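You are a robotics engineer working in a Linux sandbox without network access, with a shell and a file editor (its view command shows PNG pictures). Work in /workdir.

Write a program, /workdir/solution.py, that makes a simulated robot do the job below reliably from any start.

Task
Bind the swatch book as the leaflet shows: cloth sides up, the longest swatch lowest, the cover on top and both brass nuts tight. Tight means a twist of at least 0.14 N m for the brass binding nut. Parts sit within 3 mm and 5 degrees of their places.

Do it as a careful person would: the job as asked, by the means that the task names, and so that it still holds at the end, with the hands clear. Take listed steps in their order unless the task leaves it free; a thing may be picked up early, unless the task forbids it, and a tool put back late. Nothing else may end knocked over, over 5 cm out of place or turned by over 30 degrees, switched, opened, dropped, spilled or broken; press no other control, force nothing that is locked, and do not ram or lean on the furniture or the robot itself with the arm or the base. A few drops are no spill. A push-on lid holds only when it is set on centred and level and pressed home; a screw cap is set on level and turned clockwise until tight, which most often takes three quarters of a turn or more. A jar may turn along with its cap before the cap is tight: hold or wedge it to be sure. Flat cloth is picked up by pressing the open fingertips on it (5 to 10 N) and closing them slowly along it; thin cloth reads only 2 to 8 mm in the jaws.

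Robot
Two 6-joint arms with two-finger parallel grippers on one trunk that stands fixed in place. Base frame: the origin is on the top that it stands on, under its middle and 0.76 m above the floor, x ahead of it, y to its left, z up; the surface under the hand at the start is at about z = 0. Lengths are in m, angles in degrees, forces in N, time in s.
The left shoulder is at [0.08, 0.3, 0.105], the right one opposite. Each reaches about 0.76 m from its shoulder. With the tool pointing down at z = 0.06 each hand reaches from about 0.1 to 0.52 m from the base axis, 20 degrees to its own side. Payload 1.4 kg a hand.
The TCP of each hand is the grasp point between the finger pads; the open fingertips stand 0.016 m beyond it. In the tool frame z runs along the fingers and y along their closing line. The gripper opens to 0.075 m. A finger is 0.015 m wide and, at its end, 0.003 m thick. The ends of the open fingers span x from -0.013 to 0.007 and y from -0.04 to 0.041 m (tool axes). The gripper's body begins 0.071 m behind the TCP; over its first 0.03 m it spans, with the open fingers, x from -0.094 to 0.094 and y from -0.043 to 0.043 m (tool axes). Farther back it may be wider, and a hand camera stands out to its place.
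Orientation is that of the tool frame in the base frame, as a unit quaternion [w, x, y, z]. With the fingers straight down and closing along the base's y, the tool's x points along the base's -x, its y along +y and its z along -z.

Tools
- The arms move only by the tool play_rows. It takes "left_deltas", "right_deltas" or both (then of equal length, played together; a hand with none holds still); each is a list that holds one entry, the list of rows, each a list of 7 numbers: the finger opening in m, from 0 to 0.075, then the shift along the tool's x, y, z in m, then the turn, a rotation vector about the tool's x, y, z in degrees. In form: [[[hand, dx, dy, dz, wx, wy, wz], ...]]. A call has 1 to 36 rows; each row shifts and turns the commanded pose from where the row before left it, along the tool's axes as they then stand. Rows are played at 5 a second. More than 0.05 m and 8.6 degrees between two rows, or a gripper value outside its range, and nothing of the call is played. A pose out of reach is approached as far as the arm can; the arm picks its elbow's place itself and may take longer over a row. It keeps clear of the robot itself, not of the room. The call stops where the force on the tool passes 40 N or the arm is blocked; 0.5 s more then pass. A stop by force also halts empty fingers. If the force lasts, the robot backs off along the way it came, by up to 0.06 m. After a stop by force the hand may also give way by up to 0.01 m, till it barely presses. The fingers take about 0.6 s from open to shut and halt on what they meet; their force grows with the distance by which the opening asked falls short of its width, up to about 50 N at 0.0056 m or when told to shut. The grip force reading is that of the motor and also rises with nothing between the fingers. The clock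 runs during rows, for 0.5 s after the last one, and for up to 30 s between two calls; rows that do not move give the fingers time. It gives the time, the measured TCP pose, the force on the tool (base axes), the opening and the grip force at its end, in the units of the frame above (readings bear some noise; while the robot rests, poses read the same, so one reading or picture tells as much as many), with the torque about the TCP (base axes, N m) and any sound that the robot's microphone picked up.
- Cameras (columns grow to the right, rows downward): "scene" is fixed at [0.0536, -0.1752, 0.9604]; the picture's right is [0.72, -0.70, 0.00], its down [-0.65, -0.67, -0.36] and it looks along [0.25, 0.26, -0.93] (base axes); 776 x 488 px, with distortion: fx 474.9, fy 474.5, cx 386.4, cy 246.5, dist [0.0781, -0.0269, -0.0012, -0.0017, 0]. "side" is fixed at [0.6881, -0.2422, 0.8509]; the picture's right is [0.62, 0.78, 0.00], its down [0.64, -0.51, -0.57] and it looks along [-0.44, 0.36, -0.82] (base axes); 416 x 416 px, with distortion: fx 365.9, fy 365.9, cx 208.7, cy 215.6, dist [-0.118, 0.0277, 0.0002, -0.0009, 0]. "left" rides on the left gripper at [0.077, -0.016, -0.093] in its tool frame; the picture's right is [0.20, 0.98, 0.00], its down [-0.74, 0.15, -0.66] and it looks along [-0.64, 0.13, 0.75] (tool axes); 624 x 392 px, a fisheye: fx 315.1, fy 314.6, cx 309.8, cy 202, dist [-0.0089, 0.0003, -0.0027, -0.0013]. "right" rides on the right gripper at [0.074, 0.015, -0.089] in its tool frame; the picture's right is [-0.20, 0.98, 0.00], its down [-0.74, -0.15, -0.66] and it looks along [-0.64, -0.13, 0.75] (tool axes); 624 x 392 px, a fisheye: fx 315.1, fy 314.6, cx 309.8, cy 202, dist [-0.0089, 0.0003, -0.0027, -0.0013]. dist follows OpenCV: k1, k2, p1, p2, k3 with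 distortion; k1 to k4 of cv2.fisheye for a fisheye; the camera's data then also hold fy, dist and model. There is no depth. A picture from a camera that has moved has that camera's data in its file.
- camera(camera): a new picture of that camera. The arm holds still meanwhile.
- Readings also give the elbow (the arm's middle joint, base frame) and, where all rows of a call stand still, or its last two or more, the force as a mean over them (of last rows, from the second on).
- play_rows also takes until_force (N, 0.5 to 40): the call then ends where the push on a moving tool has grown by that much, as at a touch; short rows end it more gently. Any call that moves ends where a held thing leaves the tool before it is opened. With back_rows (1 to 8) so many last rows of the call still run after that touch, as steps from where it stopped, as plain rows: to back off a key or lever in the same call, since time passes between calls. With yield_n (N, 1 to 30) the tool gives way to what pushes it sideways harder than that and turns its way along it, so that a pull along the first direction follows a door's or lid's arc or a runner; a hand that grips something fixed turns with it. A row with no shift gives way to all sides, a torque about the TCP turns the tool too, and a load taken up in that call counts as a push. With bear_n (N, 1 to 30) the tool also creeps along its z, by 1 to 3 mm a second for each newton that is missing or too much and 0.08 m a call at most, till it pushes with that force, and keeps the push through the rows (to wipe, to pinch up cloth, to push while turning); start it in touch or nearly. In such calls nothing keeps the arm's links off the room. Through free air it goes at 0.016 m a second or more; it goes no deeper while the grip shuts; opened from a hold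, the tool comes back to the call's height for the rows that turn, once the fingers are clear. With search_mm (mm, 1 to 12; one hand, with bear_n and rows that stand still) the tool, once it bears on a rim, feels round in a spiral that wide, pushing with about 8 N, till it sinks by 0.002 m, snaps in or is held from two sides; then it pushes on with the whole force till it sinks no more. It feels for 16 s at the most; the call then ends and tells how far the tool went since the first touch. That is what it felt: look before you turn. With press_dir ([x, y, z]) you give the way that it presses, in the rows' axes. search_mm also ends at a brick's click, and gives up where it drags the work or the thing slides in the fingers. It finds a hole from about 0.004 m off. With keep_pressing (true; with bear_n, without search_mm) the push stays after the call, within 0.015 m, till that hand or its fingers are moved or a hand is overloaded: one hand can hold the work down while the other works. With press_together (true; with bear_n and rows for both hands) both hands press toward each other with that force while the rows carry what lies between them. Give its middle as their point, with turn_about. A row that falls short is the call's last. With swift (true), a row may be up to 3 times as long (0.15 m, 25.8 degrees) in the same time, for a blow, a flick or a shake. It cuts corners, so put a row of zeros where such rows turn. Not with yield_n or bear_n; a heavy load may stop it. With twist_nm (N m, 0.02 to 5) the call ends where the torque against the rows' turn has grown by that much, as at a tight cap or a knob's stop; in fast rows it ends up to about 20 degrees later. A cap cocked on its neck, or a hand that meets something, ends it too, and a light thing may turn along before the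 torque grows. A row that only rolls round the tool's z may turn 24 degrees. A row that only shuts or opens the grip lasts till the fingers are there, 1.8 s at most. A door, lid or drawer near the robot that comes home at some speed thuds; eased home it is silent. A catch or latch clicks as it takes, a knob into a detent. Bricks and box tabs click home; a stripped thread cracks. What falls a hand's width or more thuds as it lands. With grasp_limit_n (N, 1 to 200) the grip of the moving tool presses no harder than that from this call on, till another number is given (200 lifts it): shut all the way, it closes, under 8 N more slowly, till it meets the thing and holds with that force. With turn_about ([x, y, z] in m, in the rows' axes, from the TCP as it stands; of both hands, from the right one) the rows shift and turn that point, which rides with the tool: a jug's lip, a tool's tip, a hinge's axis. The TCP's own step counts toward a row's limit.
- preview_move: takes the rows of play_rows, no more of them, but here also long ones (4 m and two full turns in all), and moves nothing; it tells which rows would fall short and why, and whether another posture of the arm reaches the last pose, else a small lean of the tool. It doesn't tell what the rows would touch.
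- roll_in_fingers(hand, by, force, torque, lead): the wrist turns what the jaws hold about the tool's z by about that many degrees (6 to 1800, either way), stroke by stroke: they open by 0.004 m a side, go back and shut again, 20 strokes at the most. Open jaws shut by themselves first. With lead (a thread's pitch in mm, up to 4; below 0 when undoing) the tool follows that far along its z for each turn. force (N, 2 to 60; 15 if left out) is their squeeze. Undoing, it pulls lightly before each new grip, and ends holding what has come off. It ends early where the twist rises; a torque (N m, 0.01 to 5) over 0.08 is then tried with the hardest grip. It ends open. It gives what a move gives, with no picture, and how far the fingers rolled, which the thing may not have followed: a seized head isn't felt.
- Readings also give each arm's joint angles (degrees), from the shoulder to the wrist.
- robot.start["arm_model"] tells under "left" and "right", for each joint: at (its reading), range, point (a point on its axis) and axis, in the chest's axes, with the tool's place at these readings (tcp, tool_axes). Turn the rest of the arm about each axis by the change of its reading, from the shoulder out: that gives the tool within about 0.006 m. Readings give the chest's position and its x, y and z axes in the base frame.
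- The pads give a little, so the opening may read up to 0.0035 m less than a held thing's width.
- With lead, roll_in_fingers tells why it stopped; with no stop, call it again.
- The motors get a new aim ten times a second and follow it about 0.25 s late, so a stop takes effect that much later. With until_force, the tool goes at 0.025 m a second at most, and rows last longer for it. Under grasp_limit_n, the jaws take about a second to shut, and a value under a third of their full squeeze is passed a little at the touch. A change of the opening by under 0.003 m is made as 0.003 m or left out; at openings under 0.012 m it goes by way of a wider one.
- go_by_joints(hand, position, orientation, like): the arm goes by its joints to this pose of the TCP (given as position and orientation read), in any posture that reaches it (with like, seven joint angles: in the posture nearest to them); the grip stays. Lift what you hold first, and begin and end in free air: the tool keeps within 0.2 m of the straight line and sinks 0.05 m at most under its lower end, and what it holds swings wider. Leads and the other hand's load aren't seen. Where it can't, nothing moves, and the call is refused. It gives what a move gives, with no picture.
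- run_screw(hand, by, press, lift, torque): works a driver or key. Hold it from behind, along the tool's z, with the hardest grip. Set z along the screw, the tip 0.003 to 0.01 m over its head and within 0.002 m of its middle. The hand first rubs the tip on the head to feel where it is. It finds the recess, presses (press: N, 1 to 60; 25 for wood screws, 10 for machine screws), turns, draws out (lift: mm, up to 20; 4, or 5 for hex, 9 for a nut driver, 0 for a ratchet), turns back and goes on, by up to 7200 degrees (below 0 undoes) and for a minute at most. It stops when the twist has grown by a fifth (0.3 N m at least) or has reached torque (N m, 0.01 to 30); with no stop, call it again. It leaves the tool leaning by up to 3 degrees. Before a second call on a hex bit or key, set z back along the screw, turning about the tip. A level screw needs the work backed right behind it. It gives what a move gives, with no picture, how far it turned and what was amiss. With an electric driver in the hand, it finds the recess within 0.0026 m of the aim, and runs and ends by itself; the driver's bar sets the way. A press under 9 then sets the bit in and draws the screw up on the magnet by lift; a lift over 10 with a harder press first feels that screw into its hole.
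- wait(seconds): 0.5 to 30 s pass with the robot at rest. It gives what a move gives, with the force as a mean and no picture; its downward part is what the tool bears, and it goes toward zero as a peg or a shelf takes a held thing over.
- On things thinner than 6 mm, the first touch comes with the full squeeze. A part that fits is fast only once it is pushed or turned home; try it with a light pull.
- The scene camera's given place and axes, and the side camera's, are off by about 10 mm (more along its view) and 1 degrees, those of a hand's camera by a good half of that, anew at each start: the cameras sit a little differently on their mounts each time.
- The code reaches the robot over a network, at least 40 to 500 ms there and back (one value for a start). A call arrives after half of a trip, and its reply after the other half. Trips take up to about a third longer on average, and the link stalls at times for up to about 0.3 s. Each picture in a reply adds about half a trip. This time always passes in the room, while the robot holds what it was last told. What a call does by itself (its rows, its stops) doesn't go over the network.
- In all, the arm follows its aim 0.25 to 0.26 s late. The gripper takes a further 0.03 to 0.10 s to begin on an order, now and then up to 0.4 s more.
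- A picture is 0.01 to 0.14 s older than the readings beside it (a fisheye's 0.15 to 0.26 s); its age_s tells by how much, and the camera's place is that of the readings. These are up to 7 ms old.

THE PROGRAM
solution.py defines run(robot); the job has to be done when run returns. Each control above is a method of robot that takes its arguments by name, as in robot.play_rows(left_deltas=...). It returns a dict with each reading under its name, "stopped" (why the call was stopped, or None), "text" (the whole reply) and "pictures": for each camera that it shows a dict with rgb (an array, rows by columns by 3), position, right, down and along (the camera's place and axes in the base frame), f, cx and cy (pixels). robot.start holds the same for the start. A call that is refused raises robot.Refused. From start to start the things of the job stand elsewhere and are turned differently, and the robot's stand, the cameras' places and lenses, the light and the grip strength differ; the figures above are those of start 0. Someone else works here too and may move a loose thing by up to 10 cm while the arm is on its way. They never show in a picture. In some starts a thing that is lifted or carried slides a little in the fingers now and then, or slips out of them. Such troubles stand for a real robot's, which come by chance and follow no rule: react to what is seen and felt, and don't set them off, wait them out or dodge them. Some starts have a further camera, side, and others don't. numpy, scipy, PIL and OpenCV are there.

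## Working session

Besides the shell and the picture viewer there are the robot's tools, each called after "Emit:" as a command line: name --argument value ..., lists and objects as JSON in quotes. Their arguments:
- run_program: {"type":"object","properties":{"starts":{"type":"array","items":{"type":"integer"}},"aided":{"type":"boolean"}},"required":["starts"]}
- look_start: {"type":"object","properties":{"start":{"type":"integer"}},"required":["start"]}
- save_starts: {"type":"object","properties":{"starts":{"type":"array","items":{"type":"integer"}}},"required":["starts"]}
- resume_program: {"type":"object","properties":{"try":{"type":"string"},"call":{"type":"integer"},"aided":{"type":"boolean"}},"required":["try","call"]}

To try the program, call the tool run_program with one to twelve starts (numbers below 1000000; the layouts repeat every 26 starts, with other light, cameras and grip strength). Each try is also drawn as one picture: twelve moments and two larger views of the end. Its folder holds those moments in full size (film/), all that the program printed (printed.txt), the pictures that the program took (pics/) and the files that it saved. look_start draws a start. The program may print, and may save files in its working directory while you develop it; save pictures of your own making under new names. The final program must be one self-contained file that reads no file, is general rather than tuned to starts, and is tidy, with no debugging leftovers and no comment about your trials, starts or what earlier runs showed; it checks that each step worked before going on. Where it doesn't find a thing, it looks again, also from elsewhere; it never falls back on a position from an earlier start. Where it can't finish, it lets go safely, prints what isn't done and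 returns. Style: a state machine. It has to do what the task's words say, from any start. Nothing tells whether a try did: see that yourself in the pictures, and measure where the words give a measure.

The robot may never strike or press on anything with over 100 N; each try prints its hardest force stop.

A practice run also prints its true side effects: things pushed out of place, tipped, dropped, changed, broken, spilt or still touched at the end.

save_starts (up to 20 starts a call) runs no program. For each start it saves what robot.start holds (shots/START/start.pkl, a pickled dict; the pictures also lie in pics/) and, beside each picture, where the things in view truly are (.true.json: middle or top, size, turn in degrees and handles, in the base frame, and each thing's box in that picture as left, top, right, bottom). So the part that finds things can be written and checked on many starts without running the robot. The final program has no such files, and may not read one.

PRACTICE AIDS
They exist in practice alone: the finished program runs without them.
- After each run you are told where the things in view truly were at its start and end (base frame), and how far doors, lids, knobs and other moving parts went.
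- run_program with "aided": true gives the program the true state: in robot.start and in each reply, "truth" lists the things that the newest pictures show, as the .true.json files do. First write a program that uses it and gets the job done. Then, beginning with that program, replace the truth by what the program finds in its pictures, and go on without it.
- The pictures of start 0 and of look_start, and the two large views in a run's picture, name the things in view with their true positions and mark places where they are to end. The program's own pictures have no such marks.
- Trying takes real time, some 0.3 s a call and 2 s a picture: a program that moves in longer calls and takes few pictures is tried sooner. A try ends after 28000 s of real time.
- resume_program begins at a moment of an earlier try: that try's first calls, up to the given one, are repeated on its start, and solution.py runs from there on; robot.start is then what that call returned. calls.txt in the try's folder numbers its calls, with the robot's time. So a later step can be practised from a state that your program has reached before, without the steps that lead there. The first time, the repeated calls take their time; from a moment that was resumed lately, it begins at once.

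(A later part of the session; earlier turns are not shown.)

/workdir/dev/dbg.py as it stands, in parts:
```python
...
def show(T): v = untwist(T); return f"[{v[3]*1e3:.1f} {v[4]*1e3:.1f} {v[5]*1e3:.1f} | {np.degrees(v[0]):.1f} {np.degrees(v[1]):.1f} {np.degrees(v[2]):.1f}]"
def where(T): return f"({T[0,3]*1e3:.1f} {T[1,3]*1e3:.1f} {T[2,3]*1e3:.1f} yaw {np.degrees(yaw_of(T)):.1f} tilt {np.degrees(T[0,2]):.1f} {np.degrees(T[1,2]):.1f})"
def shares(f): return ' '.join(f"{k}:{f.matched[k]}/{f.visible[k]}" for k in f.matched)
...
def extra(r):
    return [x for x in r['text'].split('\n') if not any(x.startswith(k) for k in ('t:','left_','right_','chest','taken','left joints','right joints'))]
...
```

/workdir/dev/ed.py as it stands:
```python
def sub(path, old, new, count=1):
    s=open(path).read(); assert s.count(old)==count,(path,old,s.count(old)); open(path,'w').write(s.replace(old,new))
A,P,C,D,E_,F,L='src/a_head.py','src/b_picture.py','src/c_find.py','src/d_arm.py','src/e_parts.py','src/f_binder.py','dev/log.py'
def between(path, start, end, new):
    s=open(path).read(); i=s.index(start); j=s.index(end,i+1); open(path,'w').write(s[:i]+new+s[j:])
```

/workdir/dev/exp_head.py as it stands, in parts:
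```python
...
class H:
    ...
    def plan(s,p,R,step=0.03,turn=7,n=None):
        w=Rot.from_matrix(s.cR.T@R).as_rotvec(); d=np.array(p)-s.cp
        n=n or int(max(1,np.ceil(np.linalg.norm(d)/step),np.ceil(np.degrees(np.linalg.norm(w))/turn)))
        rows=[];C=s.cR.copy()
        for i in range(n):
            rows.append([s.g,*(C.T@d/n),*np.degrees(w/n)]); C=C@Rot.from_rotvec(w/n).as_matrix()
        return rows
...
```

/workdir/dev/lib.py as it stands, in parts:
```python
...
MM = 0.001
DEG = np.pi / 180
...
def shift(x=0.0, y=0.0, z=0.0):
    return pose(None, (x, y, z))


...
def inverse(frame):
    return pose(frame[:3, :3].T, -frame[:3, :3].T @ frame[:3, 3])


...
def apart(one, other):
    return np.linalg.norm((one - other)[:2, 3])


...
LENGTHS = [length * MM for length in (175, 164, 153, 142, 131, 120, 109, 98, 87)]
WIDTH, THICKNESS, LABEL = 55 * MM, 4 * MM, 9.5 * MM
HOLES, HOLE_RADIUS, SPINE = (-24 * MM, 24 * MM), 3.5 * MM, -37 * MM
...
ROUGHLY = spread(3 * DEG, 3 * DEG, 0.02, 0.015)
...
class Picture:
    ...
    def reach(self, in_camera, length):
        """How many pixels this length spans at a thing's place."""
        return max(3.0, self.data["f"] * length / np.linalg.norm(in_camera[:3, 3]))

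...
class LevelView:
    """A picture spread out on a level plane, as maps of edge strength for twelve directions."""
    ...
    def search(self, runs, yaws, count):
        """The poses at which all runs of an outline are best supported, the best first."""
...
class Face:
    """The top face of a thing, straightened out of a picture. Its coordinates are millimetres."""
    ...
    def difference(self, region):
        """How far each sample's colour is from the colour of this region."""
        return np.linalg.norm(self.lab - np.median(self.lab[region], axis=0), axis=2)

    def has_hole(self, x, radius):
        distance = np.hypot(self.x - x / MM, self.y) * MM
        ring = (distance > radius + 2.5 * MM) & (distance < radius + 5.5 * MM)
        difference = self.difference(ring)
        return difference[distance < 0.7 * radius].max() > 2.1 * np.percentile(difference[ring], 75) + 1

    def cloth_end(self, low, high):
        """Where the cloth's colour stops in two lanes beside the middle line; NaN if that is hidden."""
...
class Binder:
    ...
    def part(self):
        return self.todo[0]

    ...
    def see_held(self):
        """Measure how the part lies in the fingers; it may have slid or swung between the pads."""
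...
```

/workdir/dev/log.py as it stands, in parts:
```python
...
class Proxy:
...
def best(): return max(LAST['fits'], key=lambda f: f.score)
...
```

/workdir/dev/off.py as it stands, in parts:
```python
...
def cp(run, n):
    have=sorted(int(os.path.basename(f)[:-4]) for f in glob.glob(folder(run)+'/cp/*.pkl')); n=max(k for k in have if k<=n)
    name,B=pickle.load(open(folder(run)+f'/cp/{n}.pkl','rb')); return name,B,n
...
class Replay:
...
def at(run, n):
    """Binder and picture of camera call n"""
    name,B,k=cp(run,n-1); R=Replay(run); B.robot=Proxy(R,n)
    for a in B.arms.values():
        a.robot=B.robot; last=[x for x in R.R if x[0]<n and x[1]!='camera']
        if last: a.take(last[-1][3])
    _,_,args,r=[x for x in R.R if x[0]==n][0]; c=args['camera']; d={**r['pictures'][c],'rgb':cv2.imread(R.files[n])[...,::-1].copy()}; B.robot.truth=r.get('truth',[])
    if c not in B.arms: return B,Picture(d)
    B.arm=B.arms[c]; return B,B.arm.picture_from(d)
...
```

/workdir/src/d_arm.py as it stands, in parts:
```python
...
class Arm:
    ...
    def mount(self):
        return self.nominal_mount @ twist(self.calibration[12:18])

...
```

```bash
cd /workdir; for d in runs/012*; do echo $d $(stat -c %y $d/solution.py $d/log.txt $d/film.png | cut -c12-19) $(ls $d/pics/*.png | wc -l) $(ls $d/cp | wc -l); done; du -sh runs; df -h . | tail -1; sed -n '/\[9\]/,$p' runs/012_start25/log.txt | grep -v "^    seen $" | grep -v "screw_down\|regrip \[" | cut -c1-200 | head -60
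```

```text
runs/012_start0 11:25:40 11:33:59 00:00:00 41 26
runs/012_start1 11:25:43 11:35:30 00:00:00 49 33
runs/012_start18 11:25:44 11:36:51 00:00:00 55 31
runs/012_start2 11:25:44 11:56:07 00:00:00 102 75
runs/012_start25 11:26:13 13:26:04 00:00:00 156 154
runs/012_start4 11:26:15 11:30:40 00:00:00 27 20
740M	runs
/dev/vda        252G  2.5G   79G   4% /
 388.7 #267 choose [9] right
    plan left (384.0 155.2 14.0 yaw 90.0 tilt 0.0 0.0) S 0 
 388.7 #267 approach [9] right
    seen 0@(387,150,15,0)
    measure (387.4 149.5 7.3 yaw 0.0 tilt 0.0 0.0) rim:48/48 bore:20/20 sides:6/10 TRUE(391 158 7 yaw 124 tilt 0) TRUE(360 87 7 yaw 88 tilt 0)
    plan left (387.4 149.5 14.3 yaw 90.0 tilt 0.0 0.0) S 0 
 397.5 #270 grasp [9] left
    measure (387.7 150.0 6.9 yaw 90.0 tilt 0.0 0.0) rim:46/48 bore:17/20 sides:5/10 TRUE(391 158 7 yaw 124 tilt 0) TRUE(360 87 7 yaw 88 tilt 0)
 405.4 #275 line_up [9] left
    held [mid 0: -3.0 -0.7 3.7 | 0.2 3.6 -0.1] at [-65.1 109.3 35.9 | 5.5 -0.4 -179.8] rim:24/24 bore:17/20 sides:0/0 op 19.8 TRUE(388 159 86 yaw 125 tilt 0) TRUE(360 87 7 yaw 88 tilt 0)
    held [mid 0: -2.2 -0.6 2.6 | 0.3 2.7 -0.1] at [-14.0 7.8 25.0 | 1.4 -0.0 149.1] rim:24/24 bore:19/20 sides:0/0 op 19.8 TRUE(290 106 75 yaw 94 tilt 4) TRUE(360 87 7 yaw 88 tilt 0)
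    book (274.4 59.4 0.0 yaw -90.6 tilt 0.0 0.0) back [-0.4 0.9 0.0 | 0.0 0.0 -0.3] inner:0/0 outer:13/13 post 0:24/32 post 1:26/32
 409.2 #279 thread [9] left
    held [mid 0: -2.2 -0.5 2.6 | 0.3 2.4 -0.1] at [-1.4 0.5 14.7 | 0.8 -0.5 149.9] rim:24/24 bore:20/20 sides:0/0 op 19.8 TRUE(282 93 65 yaw 94 tilt 3) TRUE(360 87 7 yaw 88 tilt 0)
    settled [0.5 0.5 -0.1 | -0.1 0.1 0.1] trim [-0.15 -0.27  0.43 -0.42  0.14 -0.12]
    held [mid 0: -1.8 -0.4 2.1 | 0.3 2.2 -0.1] at [-0.3 0.1 13.1 | -0.4 -0.7 149.7] rim:24/24 bore:20/20 sides:0/0 op 19.8 TRUE(281 91 64 yaw 93 tilt 2) TRUE(360 87 7 yaw 88 tilt 0)
    held [mid 0: -1.3 -0.3 1.4 | 0.2 1.7 -0.1] at [0.1 1.4 15.6 | 0.7 -0.6 149.6] rim:24/24 bore:19/20 sides:0/0 op 19.8 TRUE(283 90 67 yaw 93 tilt 3) TRUE(360 87 7 yaw 88 tilt 0)
    settled [0.4 -0.2 0.3 | 0.0 -0.1 -0.0] trim [-0.2  -0.31  0.55 -0.47  0.03 -0.18]
    held [mid 0: -0.1 -0.2 -0.2 | -0.0 1.6 -0.1] at [0.2 0.4 6.9 | -0.5 -0.9 149.8] rim:25/25 bore:19/20 sides:0/0 op 19.8 TRUE(281 88 60 yaw 95 tilt 0) TRUE(360 87 7 yaw 88 tilt 0)
    turned False [-0.8 0.7 6.6 | 0.0 0.0 0.0] j6 -97 F [ 2.09 -2.88  2.19] M [0.04, 0.14, 0.08] op 19.8 28.3
    regripped (0.3 1.0 6.1 yaw 150.0 tilt -0.0 0.1) [-1.3 -0.1 0.7 | 0.2 0.1 -0.2] rim:26/26 bore:17/20 sides:0/0 op 20.0 TRUE(281 88 59 yaw -111 tilt 0) TRUE(360 87 7 yaw 88 tilt 0)
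    turned False [0.0 -0.4 5.5 | 0.0 0.0 0.0] j6 -95 F [ 1.84 -2.26  1.04] M [-0.03, 0.05, 0.05] op 19.8 12.3
    regripped (-0.1 0.4 5.5 yaw 149.8 tilt -0.1 0.1) [0.2 -0.1 0.8 | 0.4 0.1 -0.2] rim:24/24 bore:18/20 sides:0/0 op 19.8 TRUE(280 88 59 yaw 45 tilt 0) TRUE(360 87 7 yaw 88 tilt 0)
    turned False [0.2 0.3 5.0 | 0.0 0.0 -0.0] j6 -96 F [ 1.78 -2.61  1.02] M [-0.08, -0.07, 0.06] op 19.8 13.5
    regripped (-0.1 -0.1 5.0 yaw 149.8 tilt -0.0 0.1) [-0.5 -0.1 -0.4 | 0.2 0.0 -0.3] rim:26/26 bore:17/20 sides:0/0 op 19.8 TRUE(280 88 58 yaw -161 tilt 0) TRUE(360 87 7 yaw 88 tilt 0)
    turned False [-0.5 0.5 4.5 | 0.0 0.0 0.0] j6 -95 F [ 2.15 -2.87  1.25] M [0.02, 0.02, 0.05] op 19.8 12.1
    regripped (0.3 0.2 4.2 yaw 149.9 tilt 0.0 0.2) [-1.0 -0.1 0.1 | 0.2 0.0 -0.4] rim:26/26 bore:16/20 sides:0/0 op 20.0 TRUE(280 88 57 yaw -9 tilt 0) TRUE(360 87 7 yaw 88 tilt 0)
    turned False [0.2 0.0 4.1 | 0.0 0.0 0.0] j6 -95 F [ 2.58 -2.57  0.9 ] M [-0.07, 0.06, 0.02] op 20.0 12.8
    regripped (0.3 0.2 3.9 yaw 149.8 tilt -0.1 0.2) [-0.0 -0.1 -0.1 | 0.3 0.1 -0.4] rim:26/26 bore:16/20 sides:0/0 op 20.0 TRUE(281 88 57 yaw 144 tilt 0) TRUE(360 87 7 yaw 88 tilt 0)
    turned False [0.3 0.1 3.7 | 0.0 0.0 0.0] j6 -95 F [ 1.72 -2.35  0.71] M [-0.05, -0.03, 0.07] op 20.0 13.4
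    regripped (0.8 -0.1 3.2 yaw 149.8 tilt -0.1 0.2) [-0.7 -0.1 -1.0 | 0.3 -0.1 -0.2] rim:27/27 bore:10/20 sides:0/1 op 20.2 TRUE(280 88 56 yaw -63 tilt 0) TRUE(360 87 7 yaw 88 tilt 0)
    turned False [0.5 0.1 3.4 | 0.0 0.0 -0.0] j6 -95 F [ 2.58 -2.43  1.04] M [-0.05, -0.02, 0.04] op 20.2 12.8
    regripped (0.5 -0.0 2.9 yaw 149.8 tilt -0.2 0.2) [0.6 -0.2 -0.3 | -0.0 0.3 -0.4] rim:24/26 bore:11/20 sides:0/0 op 20.2 TRUE(280 88 56 yaw 90 tilt 0) TRUE(360 87 7 yaw 88 tilt 0)
    turned False [-0.2 0.6 2.9 | 0.0 0.0 -0.0] j6 -95 F [ 1.64 -2.69  0.84] M [-0.02, 0.0, 0.04] op 20.2 14.3
    regripped (0.3 0.0 2.4 yaw 149.9 tilt -0.2 0.1) [-0.3 -0.2 -0.1 | -0.0 0.1 -0.4] rim:26/26 bore:14/20 sides:0/0 op 20.2 TRUE(280 88 55 yaw -115 tilt 0) TRUE(360 87 7 yaw 88 tilt 0)
    turned False [-0.6 0.8 2.2 | 0.0 0.0 -0.0] j6 -96 F [ 1.93 -2.32  0.61] M [-0.07, -0.02, 0.04] op 20.0 12.2
    regripped (0.7 0.8 1.4 yaw 150.0 tilt -0.1 0.0) [-1.7 -0.1 -1.5 | 0.1 -0.0 -0.4] rim:25/26 bore:17/20 sides:0/1 op 20.0 TRUE(281 88 55 yaw 40 tilt 0) TRUE(360 87 7 yaw 88 tilt 0)
    turned False [-0.2 0.3 1.2 | 0.0 0.0 -0.0] j6 -95 F [ 2.55 -3.19  1.16] M [0.02, 0.12, 0.09] op 19.8 11.8
    regripped (0.7 0.7 1.0 yaw 149.9 tilt 0.0 0.0) [-1.9 -0.2 -1.2 | 0.2 -0.0 -0.3] rim:25/25 bore:11/20 sides:0/1 op 19.8 TRUE(281 88 54 yaw -165 tilt 0) TRUE(360 87 7 yaw 88 tilt 0)
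    turned False [0.2 0.1 0.9 | 0.0 0.0 -0.0] j6 -94 F [ 1.56 -1.4   1.44] M [0.04, 0.08, 0.11] op 20.2 15.4
    regripped (0.6 0.6 0.8 yaw 149.8 tilt -0.1 -0.0) [-0.1 -0.2 -0.6 | 0.1 -0.1 -0.3] rim:25/26 bore:15/20 sides:0/0 op 20.2 TRUE(281 88 54 yaw 95 tilt 0) TRUE(360 87 7 yaw 88 tilt 0)
    turned False [0.3 -0.1 1.5 | 0.0 0.0 0.0] j6 -95 F [ 1.03 -1.98  0.58] M [0.02, 0.08, 0.09] op 20.2 13.1
    regripped (0.8 0.4 1.0 yaw 149.8 tilt -0.2 0.0) [-1.0 -0.3 -1.5 | 0.0 0.2 -0.2] rim:26/26 bore:19/20 sides:0/1 op 20.2 TRUE(280 88 54 yaw 95 tilt 0) TRUE(360 87 7 yaw 88 tilt 0)
    turned False [-0.4 0.2 1.4 | 0.0 0.0 -0.0] j6 -95 F [ 1.12 -2.01  0.32] M [-0.01, -0.01, 0.11] op 20.2 12.4
    regripped (0.3 0.3 1.0 yaw 149.9 tilt -0.0 0.1) [-1.3 -0.2 -1.4 | 0.3 -0.1 -0.6] rim:26/26 bore:17/20 sides:0/1 op 20.2 TRUE(280 88 54 yaw 95 tilt 0) TRUE(360 87 7 yaw 88 tilt 0)
    turned False [0.6 -1.3 1.8 | 0.0 0.0 -0.0] j6 -94 F [-0.26 -0.85 -0.03] M [0.0, -0.04, 0.1] op 20.2 13.1
    regripped (0.6 -0.9 1.4 yaw 149.6 tilt -0.2 0.1) [1.3 -0.1 -1.9 | 0.4 0.3 -0.4] rim:25/26 bore:14/20 sides:0/0 op 20.2 TRUE(280 88 54 yaw 95 tilt 0) TRUE(360 87 7 yaw 88 tilt 0)
    turned False [0.6 -0.8 2.0 | 0.0 0.0 -0.0] j6 -96 F [ 1.03 -2.38  1.44] M [0.02, 0.02, 0.13] op 20.2 12.8
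    regripped (0.7 -0.8 1.5 yaw 149.6 tilt -0.4 0.1) [0.3 -0.2 -1.7 | 0.4 0.2 -0.3] rim:25/26 bore:10/20 sides:0/1 op 20.2 TRUE(280 88 54 yaw 94 tilt 0) TRUE(360 87 7 yaw 88 tilt 0)
    turned False [0.8 -0.8 2.1 | 0.0 0.0 0.0] j6 -95 F [ 1.29 -1.55  1.32] M [-0.02, 0.03, 0.12] op 20.2 12.3
    regripped (1.3 -0.2 1.6 yaw 149.6 tilt -0.2 0.2) [0.6 -0.2 -1.5 | 0.4 0.4 -0.2] rim:26/26 bore:16/20 sides:0/0 op 20.2 TRUE(280 88 54 yaw 94 tilt 0) TRUE(360 87 7 yaw 88 tilt 0)
    turned False [0.7 -0.4 2.0 | 0.0 0.0 -0.0] j6 -95 F [ 1.42 -1.98  1.04] M [-0.02, 0.05, 0.12] op 20.2 13.9
    regripped (0.9 0.4 1.3 yaw 149.7 tilt -0.4 0.0) [-0.1 -0.2 -1.6 | -0.1 0.3 -0.2] rim:26/26 bore:14/20 sides:0/1 op 20.2 TRUE(280 88 54 yaw 93 tilt 0) TRUE(360 87 7 yaw 88 tilt 0)
    turned False [0.2 0.3 1.6 | 0.0 0.0 0.0] j6 -96 F [ 1.87 -2.86  1.67] M [0.0, 0.02, 0.07] op 20.2 13.4
    regripped (0.6 0.6 1.0 yaw 149.8 tilt -0.2 0.0) [0.0 -0.3 -1.2 | -0.1 0.3 -0.1] rim:25/26 bore:12/20 sides:1/1 op 20.2 TRUE(281 88 54 yaw 92 tilt 0) TRUE(360 87 7 yaw 88 tilt 0)
    turned False [1.0 -1.7 1.8 | 0.0 0.0 -0.0] j6 -95 F [ 0.6  -1.96  0.97] M [-0.02, 0.02, 0.13] op 20.2 12.5
    regripped (1.0 -0.4 1.5 yaw 149.5 tilt -0.3 0.1) [0.6 -0.1 -1.1 | 0.3 0.3 -0.2] rim:26/26 bore:16/20 sides:0/0 op 20.2 TRUE(280 88 54 yaw 92 tilt 0) TRUE(360 87 7 yaw 88 tilt 0)
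    turned False [0.6 -0.2 2.1 | 0.0 0.0 -0.0] j6 -96 F [ 0.76 -1.95  0.66] M [0.02, -0.01, 0.1] op 20.2 12.0
    regripped (1.0 -0.2 1.4 yaw 149.7 tilt -0.2 0.2) [0.3 -0.3 -0.5 | 0.1 0.1 -0.3] rim:25/26 bore:14/20 sides:0/0 op 20.2 TRUE(280 88 54 yaw 92 tilt 0) TRUE(360 87 7 yaw 88 tilt 0)
    turned False [0.0 -0.0 1.8 | 0.0 0.0 -0.0] j6 -95 F [ 0.33 -1.85  0.85] M [0.02, 0.01, 0.12] op 20.2 12.4
```

```bash
cd /workdir; python3 - <<'E'
import os,re,time
for run in ('012_start25','012_start2'):
    t0=None
    for l in open(f'runs/{run}/log.txt'):
        m=re.match(r'\s*([\d.]+) #(\d+) (\w+) \[(\d+)\]',l)
        if m and (m[3] in('choose','line_up','recover','give_up') and int(m[4])>=8 or m[3]=='choose' or m[3]=='screw_down' and int(m[2])%3==0):
            t=os.path.getmtime(f'runs/{run}/cp/{m[2]}.pkl'); t0=t0 or t
            print(f'{m[1]}s #{m[2]} {m[3]}[{m[4]}] {(t-t0)/60:.1f}min',end=' | ')
    print('\n')
E
sed -n '/\[9\]/,$p' runs/012_start25/log.txt | grep -v "^    seen $" | grep -n "SETBACK\|recover\|choose\|tighten\|set_down\|approach\|thread\|!" | cut -c1-200 | tail -32
```

```text
39.8s #21 choose[0] 0.0min | 90.5s #51 choose[1] 2.4min | 126.4s #76 choose[2] 4.4min | 173.7s #114 choose[3] 7.4min | 209.3s #137 choose[4] 9.5min | 244.1s #161 choose[5] 11.3min | 289.1s #194 choose[6] 14.5min | 320.1s #218 choose[7] 16.6min | 354.1s #242 choose[8] 18.4min | 370.9s #250 line_up[8] 19.0min | 388.7s #267 choose[9] 20.7min | 405.4s #275 line_up[9] 21.3min | 424.6s #294 screw_down[9] 22.9min | 465.1s #309 screw_down[9] 28.8min | 504.1s #324 screw_down[9] 34.5min | 543.9s #339 screw_down[9] 40.8min | 589.6s #354 screw_down[9] 48.3min | 638.5s #369 screw_down[9] 55.1min | 688.7s #384 screw_down[9] 62.7min | 738.6s #399 screw_down[9] 70.8min | 783.4s #414 recover[9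] 78.2min | 786.3s #417 choose[9] 78.4min | 796.9s #424 line_up[9] 78.7min | 796.9s #425 recover[9] 78.8min | 815.9s #435 choose[9] 79.5min | 827.9s #442 line_up[9] 80.0min | 877.2s #477 screw_down[9] 84.7min | 926.8s #492 screw_down[9] 92.3min | 977.8s #507 screw_down[9] 99.1min | 1027.2s #522 screw_down[9] 106.5min | 1077.6s #537 screw_down[9] 113.8min | 1104.0s #547 recover[9] 117.5min | 1106.9s #550 choose[9] 117.7min | 1116.2s #554 choose[9] 118.0min | 1122.4s #556 recover[9] 118.1min | 1124.5s #559 choose[9] 118.2min | 1131.1s #561 give_up[9] 118.4min | 

27.9s #15 choose[0] 0.0min | 61.6s #38 choose[1] 1.8min | 98.6s #62 choose[2] 3.9min | 132.2s #84 choose[3] 5.7min | 162.6s #106 choose[4] 7.6min | 192.9s #130 choose[5] 9.7min | 223.3s #152 choose[6] 11.3min | 254.6s #176 choose[7] 13.5min | 283.4s #200 choose[8] 15.7min | 294.0s #207 line_up[8] 16.2min | 300.5s #213 recover[8] 16.7min | 312.6s #222 choose[8] 17.4min | 322.5s #229 line_up[8] 17.9min | 340.8s #246 choose[9] 19.4min | 356.1s #253 line_up[9] 19.9min | 409.1s #302 recover[9] 27.6min | 411.2s #304 recover[9] 27.9min | 417.2s #307 recover[9] 28.8min | 422.0s #310 recover[9] 29.2min | 423.6s #312 give_up[9] 29.3min | 

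1: 388.7 #267 choose [9] right
3: 388.7 #267 approach [9] right
13: 409.2 #279 thread [9] left
113:    ! 410 play_rows {'twist_nm': 0.2} stopped in row 13 (left hand): the held thing left the tool; the commanded pose is now the measured one
116:  SETBACK it is not on its post
117: 783.4 #414 recover [9] left
119: 786.3 #417 choose [9] left
121: 786.3 #417 approach [9] left
128:  SETBACK it is not in the fingers as it should be
129: 796.9 #425 recover [9] left
130: 798.2 #426 set_down [9] left
134: 815.9 #435 choose [9] left
136: 815.9 #435 approach [9] left
146: 836.1 #446 thread [9] left
213:    ! 543 play_rows {'twist_nm': 0.2} stopped in row 12 (left hand): the held thing left the tool; the commanded pose is now the measured one
216:  SETBACK it is not on its post
217:1104.0 #547 recover [9] left
218:1106.9 #550 choose [9] left
221:1116.2 #554 choose [9] left
223:1116.2 #554 approach [9] left
224:  SETBACK it is not where it was seen
225:1122.4 #556 recover [9] left
226:1124.5 #559 choose [9] left
228:1124.5 #559 approach [9] left
229:  SETBACK it is not where it was seen
```

```bash
cd /workdir; cat > /tmp/t.py <<'E'
exec(open('/workdir/dev/off.py').read())
ims=[]
for run,n in (('012_start1',88),('012_start18',99)):
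    B,picture=at(run,n)
    hole_end = partial(plate_outline, LENGTHS[-1], with_end=False)
    runs = [run[::2] for run in hole_end(None).values()]
    for frame in LevelView(picture, .013).search(runs, np.arange(0, 360, 3) * DEG, 14):
        if apart(frame,B.plan.frame)>.03: continue
        guess = inverse(picture.eye) @ frame
        fit = picture.fit(hole_end, guess, ROUGHLY, picture.reach(guess, 3 * MM))
        face = Face(picture, fit.in_camera, (-45, 165), (-26, 27))
        cloth = (np.abs(face.x) < 33) & (face.y > -12) & (face.y < 23)
        print(where(picture.eye@fit.in_camera),shares(fit),np.percentile(face.difference(cloth)[cloth], 80),[face.has_hole(x,HOLE_RADIUS) for x in HOLES],face.cloth_end(19,24)-SPINE,face.cloth_end(0,13)+LABEL-SPINE)
    ims.append(picture.data['rgb'][...,::-1])
cv2.imwrite('v/a.png',np.hstack(ims))
E
python3 /tmp/t.py; sed -n 294,306p runs/012_start25/calls.txt
```

```text
(150.1 -110.4 19.1 yaw -73.2 tilt 1.4 0.7) spine:11/18 near:25/25 far:25/25 hole 0:20/20 hole 1:19/20 18.926006 [np.True_, np.True_] 0.1415 0.141
(155.3 -127.8 18.8 yaw -73.2 tilt 0.5 0.4) spine:6/18 near:25/25 far:25/25 hole 0:4/20 hole 1:8/20 13.359967 [np.False_, np.False_] 0.1235 0.123
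(145.7 -27.8 19.4 yaw -104.6 tilt 1.2 0.1) spine:18/18 near:25/25 far:25/25 hole 0:20/20 hole 1:20/20 16.116499 [np.True_, np.True_] 0.1415 0.142
294 424.6 s camera
295 432.0 s play_rows
296 433.0 s play_rows
297 436.6 s play_rows
298 438.4 s play_rows
299 438.5 s camera
300 445.4 s play_rows
301 446.4 s play_rows
302 450.1 s play_rows
303 451.9 s play_rows
304 452.0 s camera
305 458.7 s play_rows
306 459.7 s play_rows
```

View /workdir/v/a.png

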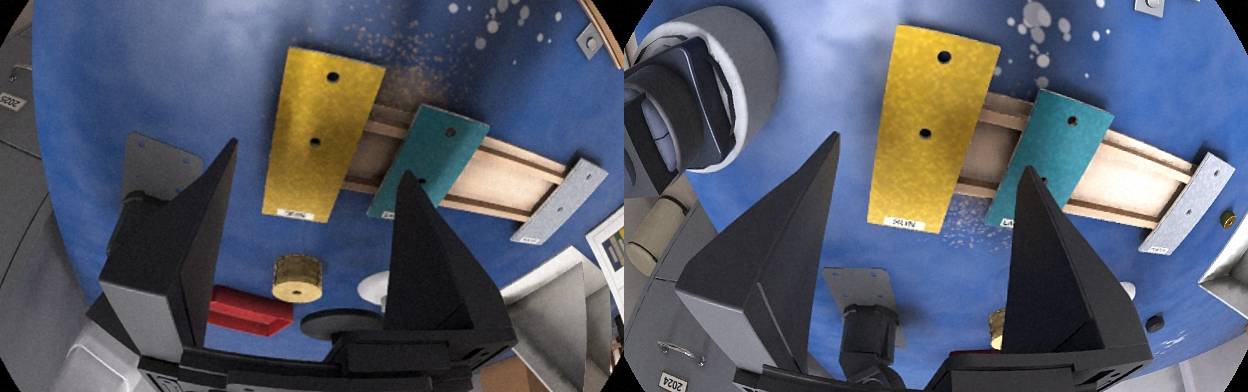

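```bash
cd /workdir; sed -n '/\[8\]/,$p' runs/012_start2/log.txt | grep -v "^    seen $" | cut -c1-215 | awk '/\[9\]/{f=1} !f || (f && c++<26)' | sed 's/TRUE(441 -12 7 yaw 2 tilt 0)//'
```

```text
 283.4 #200 choose [8] left
    plan left (420.2 140.8 17.0 yaw -106.4 tilt 0.0 0.0) S 0 
 283.4 #200 approach [8] left
    seen 86@(416,116,14,-109)
    measure (415.8 113.6 13.5 yaw -108.4 tilt 0.0 0.0) spine:18/18 near:25/25 far:25/25 hole 0:12/20 hole 1:16/20 end:14/14 TRUE(436 123 15 yaw -106 tilt 0)
    plan left (417.9 119.8 15.5 yaw -108.4 tilt 0.0 0.0) S 0 
 286.1 #202 grasp [8] left
    measure (415.8 115.2 14.2 yaw -108.1 tilt 0.0 0.0) spine:16/18 near:25/25 far:22/25 hole 0:11/20 hole 1:5/20 end:14/14 TRUE(436 123 15 yaw -106 tilt 0)
 294.0 #207 line_up [8] left
    held [mid 7: 6.7 0.1 -1.2 | -0.7 -0.7 -0.3] at [83.8 155.6 39.2 | -1.0 -0.5 -15.8] spine:18/18 near:9/9 far:16/16 hole 0:10/20 hole 1:11/20 end:14/14 op 54.4 TRUE(433 124 85 yaw -106 tilt 0)
    held [mid 7: 6.5 0.1 -0.9 | -1.0 -0.6 -0.4] at [15.5 39.3 29.0 | -0.1 0.0 -0.2] spine:18/18 near:9/9 far:16/16 hole 0:6/20 hole 1:10/20 end:12/14 op 54.4 TRUE(319 193 75 yaw -90 tilt 1)
    book (262.7 211.1 0.0 yaw -92.0 tilt 0.0 0.0) back [-0.7 -0.3 0.0 | 0.0 0.0 -0.8] inner:0/0 outer:45/45 post 0:27/32 post 1:24/32
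 298.1 #211 thread [8] left
  SETBACK it is not in the fingers as it should be
 300.5 #213 recover [8] left
 302.4 #214 set_down [8] left
    held [mid 7: 6.4 0.1 -0.7 | -1.4 -0.6 -0.4] at [-1.0 0.3 44.9 | -0.9 0.2 0.0] spine:18/18 near:9/9 far:16/16 hole 0:6/20 hole 1:9/20 end:14/14 op 54.4 TRUE(280 208 90 yaw -91 tilt 1)
    held [mid 7: 6.4 0.0 -0.8 | -1.2 -0.5 -0.3] at [91.2 -108.1 35.8 | 0.0 0.0 1.0] spine:18/18 near:9/9 far:13/16 hole 0:5/20 hole 1:11/20 end:14/14 op 54.4 TRUE(169 116 80 yaw -89 tilt 1)
    seen 86@(149,128,4,-92)
 312.6 #222 choose [8] left
    plan left (148.7 128.0 4.2 yaw -92.0 tilt 1.8 1.3) S 0 
 312.6 #222 approach [8] left
    seen 86@(149,128,3,-92)
    measure (149.1 121.4 1.6 yaw -91.7 tilt 0.0 0.0) spine:18/18 near:25/25 far:25/25 hole 0:14/20 hole 1:6/20 end:14/14 TRUE(168 119 2 yaw -90 tilt 0)
    plan left (149.3 127.9 3.6 yaw -91.7 tilt 0.0 0.0) S 0 
 314.5 #224 grasp [8] left
    measure (148.6 119.9 1.9 yaw -91.8 tilt 0.0 0.0) spine:18/18 near:23/25 far:25/25 hole 0:12/20 hole 1:18/20 end:14/14 TRUE(168 119 2 yaw -90 tilt 0)
 322.5 #229 line_up [8] left
    held [mid 7: 8.5 0.2 -2.2 | -0.2 0.2 0.9] at [89.4 -113.4 37.8 | -0.8 0.4 1.8] spine:17/18 near:11/11 far:17/17 hole 0:12/20 hole 1:8/20 end:14/14 op 54.2 TRUE(164 119 82 yaw -89 tilt 0)
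    held [mid 7: 8.7 0.2 -2.6 | 0.4 -0.0 1.0] at [15.1 39.7 27.9 | 0.7 -0.1 0.2] spine:12/18 near:11/11 far:17/17 hole 0:10/20 hole 1:9/20 end:12/14 op 54.2 TRUE(319 192 74 yaw -91 tilt 1)
    book (262.7 211.2 0.0 yaw -91.9 tilt 0.0 0.0) back [-0.3 -0.8 0.0 | 0.0 0.0 -0.0] inner:0/0 outer:28/28 post 0:22/32 post 1:24/32
 326.7 #233 thread [8] left
    held [mid 7: 8.7 0.2 -2.5 | 0.1 0.1 0.9] at [-1.9 0.5 18.9 | -0.1 0.1 -0.2] spine:11/18 near:11/11 far:17/17 hole 0:15/20 hole 1:6/20 end:14/14 op 54.2 TRUE(279 210 65 yaw -90 tilt 0)
    settled [1.0 -0.5 0.6 | 0.0 0.1 -0.2] trim [ 0.45  0.44 -0.33 -0.17 -0.05  0.47]
    held [mid 7: 8.6 0.2 -2.3 | -0.3 0.1 0.8] at [-0.4 0.8 11.4 | 0.0 -0.1 0.1] spine:11/18 near:11/11 far:17/17 hole 0:17/20 hole 1:8/20 end:14/14 op 54.2 TRUE(280 208 58 yaw -90 tilt 1)
 335.5 #241 lay_down [8] left
 338.8 #244 inspect [8] left
    book (262.7 211.2 0.0 yaw -92.0 tilt 0.0 0.0) back [-0.3 -0.8 0.0 | 0.0 0.0 -0.0] inner:0/0 outer:108/112 post 0:11/32 post 1:16/32
    flat False spine:18/18 near:25/25 far:22/25 hole 0:7/20 hole 1:5/20 end:14/14 [-1.9 0.2 -0.6 | -0.1 0.1 0.2] TRUE(279 208 45 yaw -90 tilt 0)
    DONE the cover
 340.8 #246 choose [9] left
    plan left (401.4 206.4 14.0 yaw 90.0 tilt 0.0 0.0) S 0 
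 340.8 #246 approach [9] left
    seen 0@(397,198,13,0)
    measure (396.9 197.7 6.2 yaw -0.0 tilt 0.0 0.0) rim:48/48 bore:20/20 sides:6/10  TRUE(415 205 7 yaw -3 tilt 0)
    plan left (396.9 197.7 13.2 yaw 90.0 tilt 0.0 0.0) S 0 
 348.4 #248 grasp [9] left
    measure (396.6 195.5 6.7 yaw 90.0 tilt 0.0 0.0) rim:46/48 bore:12/20 sides:5/10  TRUE(415 205 7 yaw -3 tilt 0)
 356.1 #253 line_up [9] left
    held [mid 0: -2.6 -0.7 4.2 | -0.0 3.2 0.0] at [37.3 136.8 35.2 | 5.0 -1.1 -177.9] rim:21/23 bore:17/20 sides:0/0 op 20.0  TRUE(415 205 85 yaw -4 tilt 1)
    held [mid 0: -5.0 -1.2 7.4 | -0.0 4.8 0.0] at [-14.1 1.6 28.7 | -2.6 -0.5 178.5] rim:23/23 bore:20/20 sides:0/0 op 20.0  TRUE(279 260 77 yaw -7 tilt 3)
    book (262.6 211.0 0.0 yaw -92.0 tilt 0.0 0.0) back [0.6 -0.5 0.0 | 0.0 0.0 0.1] inner:0/0 outer:14/14 post 0:19/32 post 1:26/32
 360.3 #257 thread [9] left
    held [mid 0: -4.7 -1.1 7.0 | 0.3 4.1 0.0] at [-1.3 0.3 16.3 | 0.7 0.2 177.7] rim:20/22 bore:20/20 sides:0/0 op 20.0  TRUE(279 246 65 yaw -8 tilt 5)
    settled [-1.1 -0.2 -1.6 | 0.2 -0.2 0.0] trim [ 1.17  0.55  0.47 -0.86 -0.41  1.23]
    held [mid 0: -2.5 -0.8 5.5 | 0.1 9.2 -0.0] at [-4.3 0.2 9.0 | -7.4 -0.9 178.0] rim:21/23 bore:19/20 sides:0/0 op 19.8  TRUE(279 247 60 yaw -10 tilt 3)
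    held [mid 0: -1.5 -0.6 4.3 | -0.0 8.8 -0.0] at [1.1 0.4 12.4 | -0.2 -0.5 178.0] rim:22/23 bore:17/20 sides:0/0 op 19.8  TRUE(279 241 64 yaw -11 tilt 2)
    settled [0.8 0.2 0.5 | -0.2 0.1 0.0] trim [ 1.    0.34  0.21 -0.4  -0.23  1.1 ]
    held [mid 0: -2.2 -0.7 5.2 | 0.0 9.7 -0.0] at [1.1 -0.0 12.9 | -1.7 -0.6 177.9] rim:22/23 bore:15/20 sides:0/0 op 19.6  TRUE(279 241 64 yaw -11 tilt 1)
    held [mid 0: -1.2 -0.5 4.1 | 0.2 8.6 -0.0] at [-2.1 -0.3 13.9 | 1.4 -0.0 177.9] rim:20/23 bore:15/20 sides:0/0 op 19.6  TRUE(278 243 65 yaw -11 tilt 2)
    settled [0.3 -0.0 0.2 | 0.0 0.1 0.0] trim [ 1.    0.34  0.19 -0.36 -0.19  1.12]
    held [mid 0: -1.3 -0.5 4.2 | 0.4 9.4 -0.0] at [-1.2 -0.0 11.8 | -1.6 -0.2 177.9] rim:22/23 bore:13/20 sides:0/0 op 19.6  TRUE(279 242 64 yaw -11 tilt 1)
    held [mid 0: -1.7 -0.5 4.7 | 0.6 9.8 -0.0] at [3.0 -1.0 14.4 | -1.2 0.5 177.8] rim:22/23 bore:13/20 sides:0/0 op 19.6  TRUE(278 239 66 yaw -11 tilt 1)
    settled [0.3 -0.1 0.9 | 0.0 0.1 -0.2] trim [ 0.94  0.3  -0.   -0.12 -0.1   0.93]
    held [mid 0: -1.4 -0.4 4.4 | 0.4 9.9 -0.0] at [1.3 0.4 12.2 | -0.7 -0.5 178.0] rim:21/23 bore:14/20 sides:0/0 op 19.6  TRUE(279 239 64 yaw -12 tilt 1)
    held [mid 0: -1.2 -0.4 4.2 | 0.6 9.4 -0.0] at [-0.4 -2.2 15.4 | 0.8 0.4 178.0] rim:21/23 bore:15/20 sides:0/0 op 19.6  TRUE(277 241 67 yaw -12 tilt 2)
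```

```bash
cd /workdir; cat > /tmp/t.py <<'E'
exec(open('/workdir/dev/off.py').read())
ims=[]
for run,n in (('012_start0',33),('012_start0',35),('012_start2',213),('012_start2',255)):
    B,p=at(run,n); ims.append(p.data['rgb'][...,::-1])
cv2.imwrite('v/a.png',np.vstack([np.hstack(ims[:2]),np.hstack(ims[2:])]))
E
python3 /tmp/t.py
```

```text
Traceback (most recent call last):
  File "/tmp/t.py", line 4, in <module>
    B,p=at(run,n); ims.append(p.data['rgb'][...,::-1])
        ~~^^^^^^^
  File "<string>", line 55, in at
KeyError: 'camera'
```

View /workdir/v/a.png

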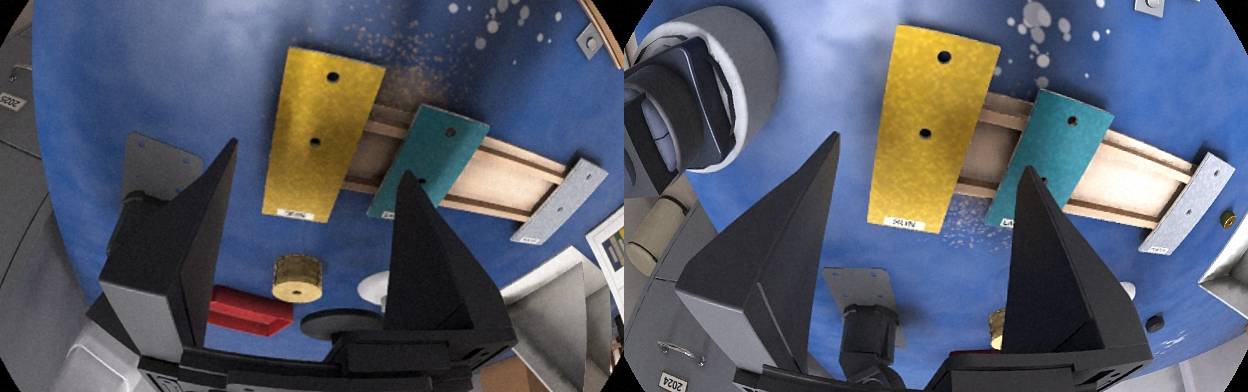

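```bash
cd /workdir; python3 - <<'E'
exec(open('/workdir/dev/ed.py').read())
sub('dev/off.py','''    name,B,k=cp(run,n-1); R=Replay(run); B.robot=Proxy(R,n)
''','''    R=Replay(run); n=min(x[0] for x in R.R if x[0]>=n and x[1]=='camera'); name,B,k=cp(run,n-1); B.robot=Proxy(R,n)
''')
E
cat > /tmp/t.py <<'E'
exec(open('/workdir/dev/off.py').read())
ims=[]
for run,n in (('012_start0',33),('012_start0',35),('012_start2',213),('012_start2',255)):
    B,p=at(run,n); ims.append(p.data['rgb'][...,::-1])
cv2.imwrite('v/a.png',np.vstack([np.hstack(ims[:2]),np.hstack(ims[2:])]))
E
python3 /tmp/t.py
```

```text
(no output)
```

View /workdir/v/a.png

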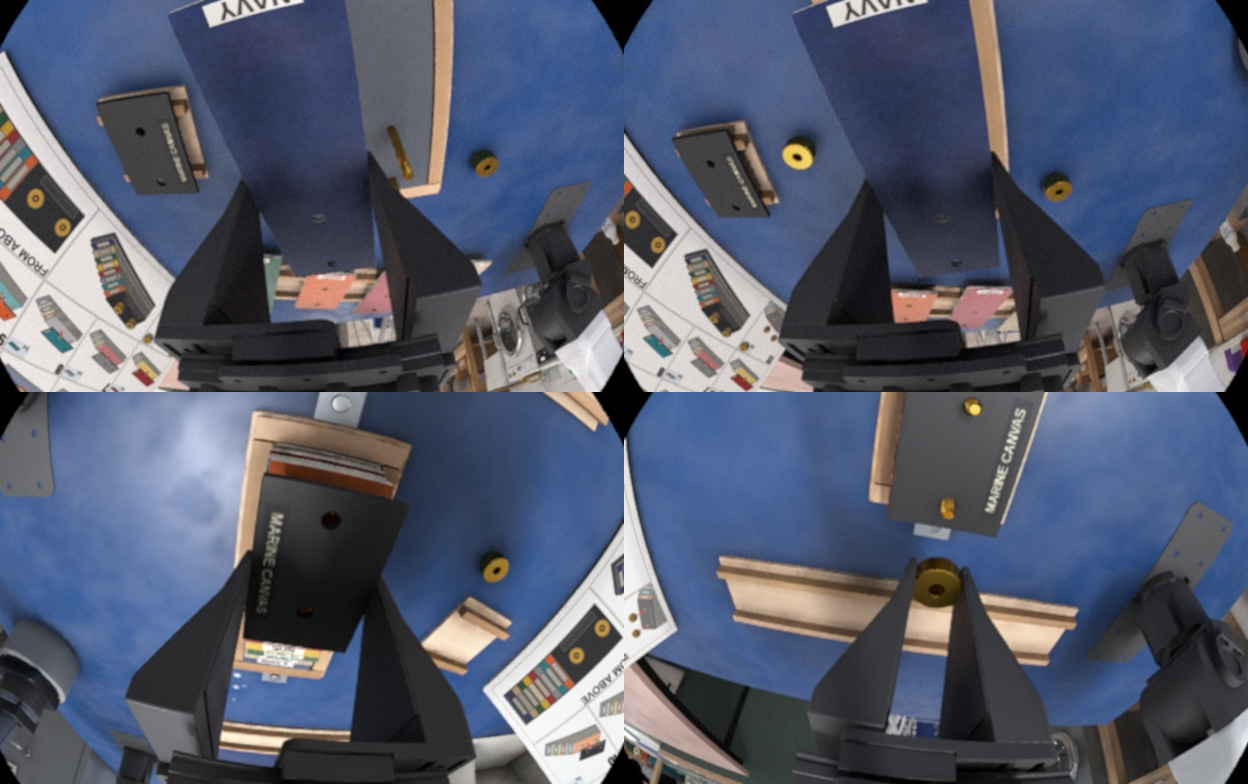

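```bash
cd /workdir; cat > /tmp/t.py <<'E'
exec(open('/workdir/dev/off.py').read())
R=Replay('012_start0')
for n,name,args,r in R.R:
    if 36<=n<=57 and name!='camera': print(n,r['t'],np.array(r['right_position'])*1e3,r['right_wrist_force'],r['right_wrist_torque'],r['right_opening'],r['right_grip_force'],extra(r))
    elif 36<=n<=58: print(n,'cam',[(x['centre'],x['tilt']) for x in r['truth'] if 'blue' in x['name'] or 'back' in x['name']])
B,p=at('012_start0',56)
try: 
    B.arm.look=lambda:p; B.see_held()
except Setback: print(shares(best()),show(B.plan.grip@B.arm.mount@best().in_camera@shift(B.part.middle)))
E
python3 /tmp/t.py | cut -c1-200; python3 - <<'E'
import re,glob
for f in sorted(glob.glob('/workdir/runs/012*/log.txt')):
    plan=None;out=[];L=open(f).read().split('\n')
    for i,l in enumerate(L):
        if l.startswith('    plan'): plan=l.split()[1][0]+''.join(re.search(r'\) ([SR]) (-?\d+)',l).groups())
        if ' thread [' in l:
            j=i+1;n=0
            while j<len(L) and L[j].startswith('    '): n+='settled' in L[j]; j+=1
            out.append(f"{plan}:{n}{'' if 'lay_down' in L[j] or 'screw' in L[j] else 'X'}")
    print(f[14:27],' '.join(out))
E
```

```text
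36 68.3 [276.8  59.1  74.4] [1.5, 2.1, 0.5] [-0.01, 0.05, 0.0] 0.0544 21.4 []
37 69.3 [276.4  58.8  74.8] [2.0, 3.2, -0.5] [-0.01, 0.06, -0.03] 0.0544 20.8 []
38 71.4 [277.2  59.2  71. ] [2.1, 2.1, 2.2] [-0.04, 0.07, -0.01] 0.0544 21.3 []
39 cam [([0.281, 0.059, 0.059], 1), ([0.28, 0.06, 0.031], 0)]
40 73.1 [276.8  58.7  82.1] [-0.8, -1.1, -1.5] [0.03, 0.02, -0.01] 0.0544 21.1 []
41 74.4 [277.2  58.3  78.8] [0.9, 1.4, 0.2] [-0.04, 0.01, 0.01] 0.0544 21.6 []
42 cam [([0.281, 0.059, 0.067], 1), ([0.28, 0.06, 0.031], 0)]
43 75.8 [276.2  58.3  77.4] [-0.8, -3.0, -2.1] [0.08, 0.01, 0.02] 0.0544 21.2 []
44 76.8 [276.5  58.2  77.4] [-1.2, -1.4, 0.4] [0.0, -0.01, 0.01] 0.0544 21.5 []
45 77.8 [277.4  59.6  76.9] [1.3, 1.2, 0.8] [0.0, -0.01, 0.01] 0.0544 21.2 []
46 78.8 [276.8  58.6  75.9] [-0.1, 1.1, 0.8] [-0.03, -0.01, 0.02] 0.0544 21.5 []
47 81.1 [277.5  60.2  71. ] [0.8, 1.6, 2.2] [-0.02, 0.04, 0.01] 0.0544 21.0 []
48 cam [([0.282, 0.06, 0.059], 1), ([0.28, 0.06, 0.031], 0)]
49 83.1 [278.2  60.6  84.4] [-1.9, -3.0, -1.2] [0.03, -0.03, 0.0] 0.0544 21.0 []
50 84.3 [277.8  59.2  81.1] [0.3, 1.2, 0.1] [0.01, 0.0, -0.01] 0.0544 21.1 []
51 cam [([0.282, 0.06, 0.069], 0), ([0.28, 0.06, 0.031], 0)]
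52 85.7 [276.9  58.2  78. ] [-0.3, -1.6, 0.8] [-0.02, -0.02, -0.02] 0.0544 21.3 []
53 87.3 [277.   58.3  76.6] [1.9, 2.4, 2.0] [0.01, 0.04, -0.01] 0.054 24.4 []
54 88.3 [276.7  57.8  76.9] [-1.5, -1.9, -1.3] [0.05, -0.07, -0.05] 0.054 23.8 []
55 90.8 [276.7  57.6  74.7] [1.6, 2.0, 4.3] [0.0, 0.01, -0.01] 0.054 24.6 []
56 cam [([0.281, 0.058, 0.057], 4), ([0.28, 0.06, 0.031], 0)]
57 92.8 [276.9  58.  102.4] [-1.8, -4.0, -1.4] [0.07, -0.02, 0.03] 0.054 24.3 []
58 cam [([0.281, 0.059, 0.084], 4), ([0.28, 0.06, 0.031], 0)]
    held [mid 51: 49.4 0.3 -6.5 | 0.2 4.3 -0.3] at [0.5 0.5 45.9 | 0.2 4.1 -0.2] spine:18/18 near:31/31 far:42/42 hole 0:13/20 hole 1:19/20 end:0/2 op 54.0 TRUE(281 58 57 yaw -90 tilt 4)
012_start0/lo rR8:3X lS0:1
012_start1/lo lS15:1 lR0:1 lS0:1
012_start18/l lS15:1 lR0:1 lS0:1
012_start2/lo lS15:1 lR0:1 lS0:1 lS0:1 lS0:1 lS21:1 lS8:1 lS0:1 lS0:0X lS0:1 lS0:6X
012_start25/l rR0:1 lS0:1 lS0:3 rR0:1 lS0:1 rR8:2 rR8:1 lS0:1 rR8:1 lS0:2 lS0:3
012_start4/lo rR8:1
```

```bash
cd /workdir; for k in 2 5 8; do sed -n "/line_up \[$k\]/,/lay_down \[$k\]/p" runs/012_start25/log.txt | grep -v "#" | tail -n +2 | sed -E 's/held \[[^]]*\] //; s/ (spine|near|far|end|hole .):[0-9/]+//g; s/ op 5....//; s/ trim.*//' | cut -c1-170; grep -A2 "inspect \[$k\]" runs/012_start25/log.txt | tail -2| cut -c1-170;echo; done
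```

```text
    at [-14.4 39.2 52.4 | -0.4 0.2 -0.0]TRUE(320 39 73 yaw -90 tilt 0)
    book (274.1 57.8 0.0 yaw -90.6 tilt 0.0 0.0) back [-0.7 0.8 0.0 | 0.0 0.0 -0.4] inner:0/0 outer:32/32 post 0:24/32 post 1:26/32
    at [0.1 -0.4 40.0 | -0.5 0.1 0.0]TRUE(281 25 61 yaw -90 tilt 0)
    settled [-0.2 0.7 -0.5 | -0.0 -0.0 -0.1]
    at [-0.2 -0.1 36.7 | 0.1 0.0 0.1]TRUE(281 25 57 yaw -90 tilt 1)
    at [-0.5 0.1 42.1 | 0.1 0.1 0.1]TRUE(281 26 63 yaw -90 tilt 0)
    settled [0.5 0.1 -0.1 | -0.1 0.1 -0.1]
    at [-0.8 0.5 36.6 | -0.1 0.1 0.2]TRUE(281 25 57 yaw -90 tilt 1)
    at [1.0 0.7 43.7 | 0.6 -0.2 0.2]TRUE(282 24 65 yaw -90 tilt 1)
    settled [-0.8 -0.1 -0.6 | 0.0 -0.0 -0.2]
    at [1.4 -0.1 35.2 | -0.1 0.0 0.2]TRUE(281 24 56 yaw -90 tilt 0)
    book (274.6 58.0 0.0 yaw -90.5 tilt 0.0 0.0) back [-1.0 0.9 0.0 | 0.0 0.0 0.0] inner:10/11 outer:108/112 post 0:21/32 post 1:24/32
    flat True spine:18/18 near:33/44 far:44/44 hole 0:13/20 hole 1:11/20 end:12/14 [0.4 0.6 -0.1 | -0.0 0.1 -0.5] TRUE(281 24 21 yaw -90 tilt 0)

    at [-15.4 51.3 42.0 | 0.3 0.1 -0.1]TRUE(333 56 75 yaw -90 tilt 1)
    book (288.8 60.2 0.0 yaw -90.5 tilt 0.0 0.0) back [-1.1 1.1 0.0 | 0.0 0.0 -0.2] inner:0/0 outer:31/31 post 0:32/32 post 1:29/32
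    at [0.6 1.6 28.1 | -0.1 -0.2 -0.1]TRUE(283 40 61 yaw -91 tilt 0)
    settled [0.7 0.2 -2.0 | 0.1 0.1 -0.2]
    at [0.2 0.4 24.5 | 0.0 0.1 0.0]TRUE(282 40 57 yaw -90 tilt 0)
    at [-0.2 1.0 32.6 | 0.1 0.1 0.0]TRUE(282 41 65 yaw -90 tilt 1)
    settled [0.4 0.1 -0.0 | -0.0 0.1 -0.0]
    at [0.4 -0.2 23.1 | 0.0 0.2 0.1]TRUE(281 40 56 yaw -90 tilt 0)
    book (288.3 60.3 0.0 yaw -90.5 tilt 0.0 0.0) back [-1.0 1.6 0.0 | 0.0 0.0 -0.1] inner:1/1 outer:66/66 post 0:32/32 post 1:30/32
    flat True spine:16/18 near:34/34 far:34/34 hole 0:17/20 hole 1:13/20 end:6/14 [1.0 0.2 0.1 | -0.0 0.1 -0.4] TRUE(281 40 33 yaw -90 tilt 0)

    at [0.5 50.0 24.5 | 0.0 -0.4 0.0]TRUE(333 56 70 yaw -90 tilt 1)
    book (290.1 60.9 0.0 yaw -90.6 tilt 0.0 0.0) back [-1.7 -0.9 0.0 | 0.0 0.0 0.2] inner:0/0 outer:17/17 post 0:27/32 post 1:24/32
    at [1.6 -1.0 15.2 | -0.2 -0.2 -0.3]TRUE(279 56 60 yaw -90 tilt 0)
    settled [0.2 -0.1 -0.7 | -0.1 0.0 0.2]
    at [0.2 0.4 8.7 | 0.1 0.0 -0.0]TRUE(280 57 53 yaw -90 tilt 0)
    book (289.8 61.0 0.0 yaw -90.6 tilt 0.0 0.0) back [-0.8 1.4 0.0 | 0.0 0.0 0.5] inner:0/0 outer:53/53 post 0:25/32 post 1:26/32
    flat True spine:17/18 near:25/25 far:23/25 hole 0:14/20 hole 1:12/20 end:8/14 [0.6 -0.8 -0.2 | -0.0 -0.0 -1.1] TRUE(280 57 45 yaw -90 tilt 0)
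```

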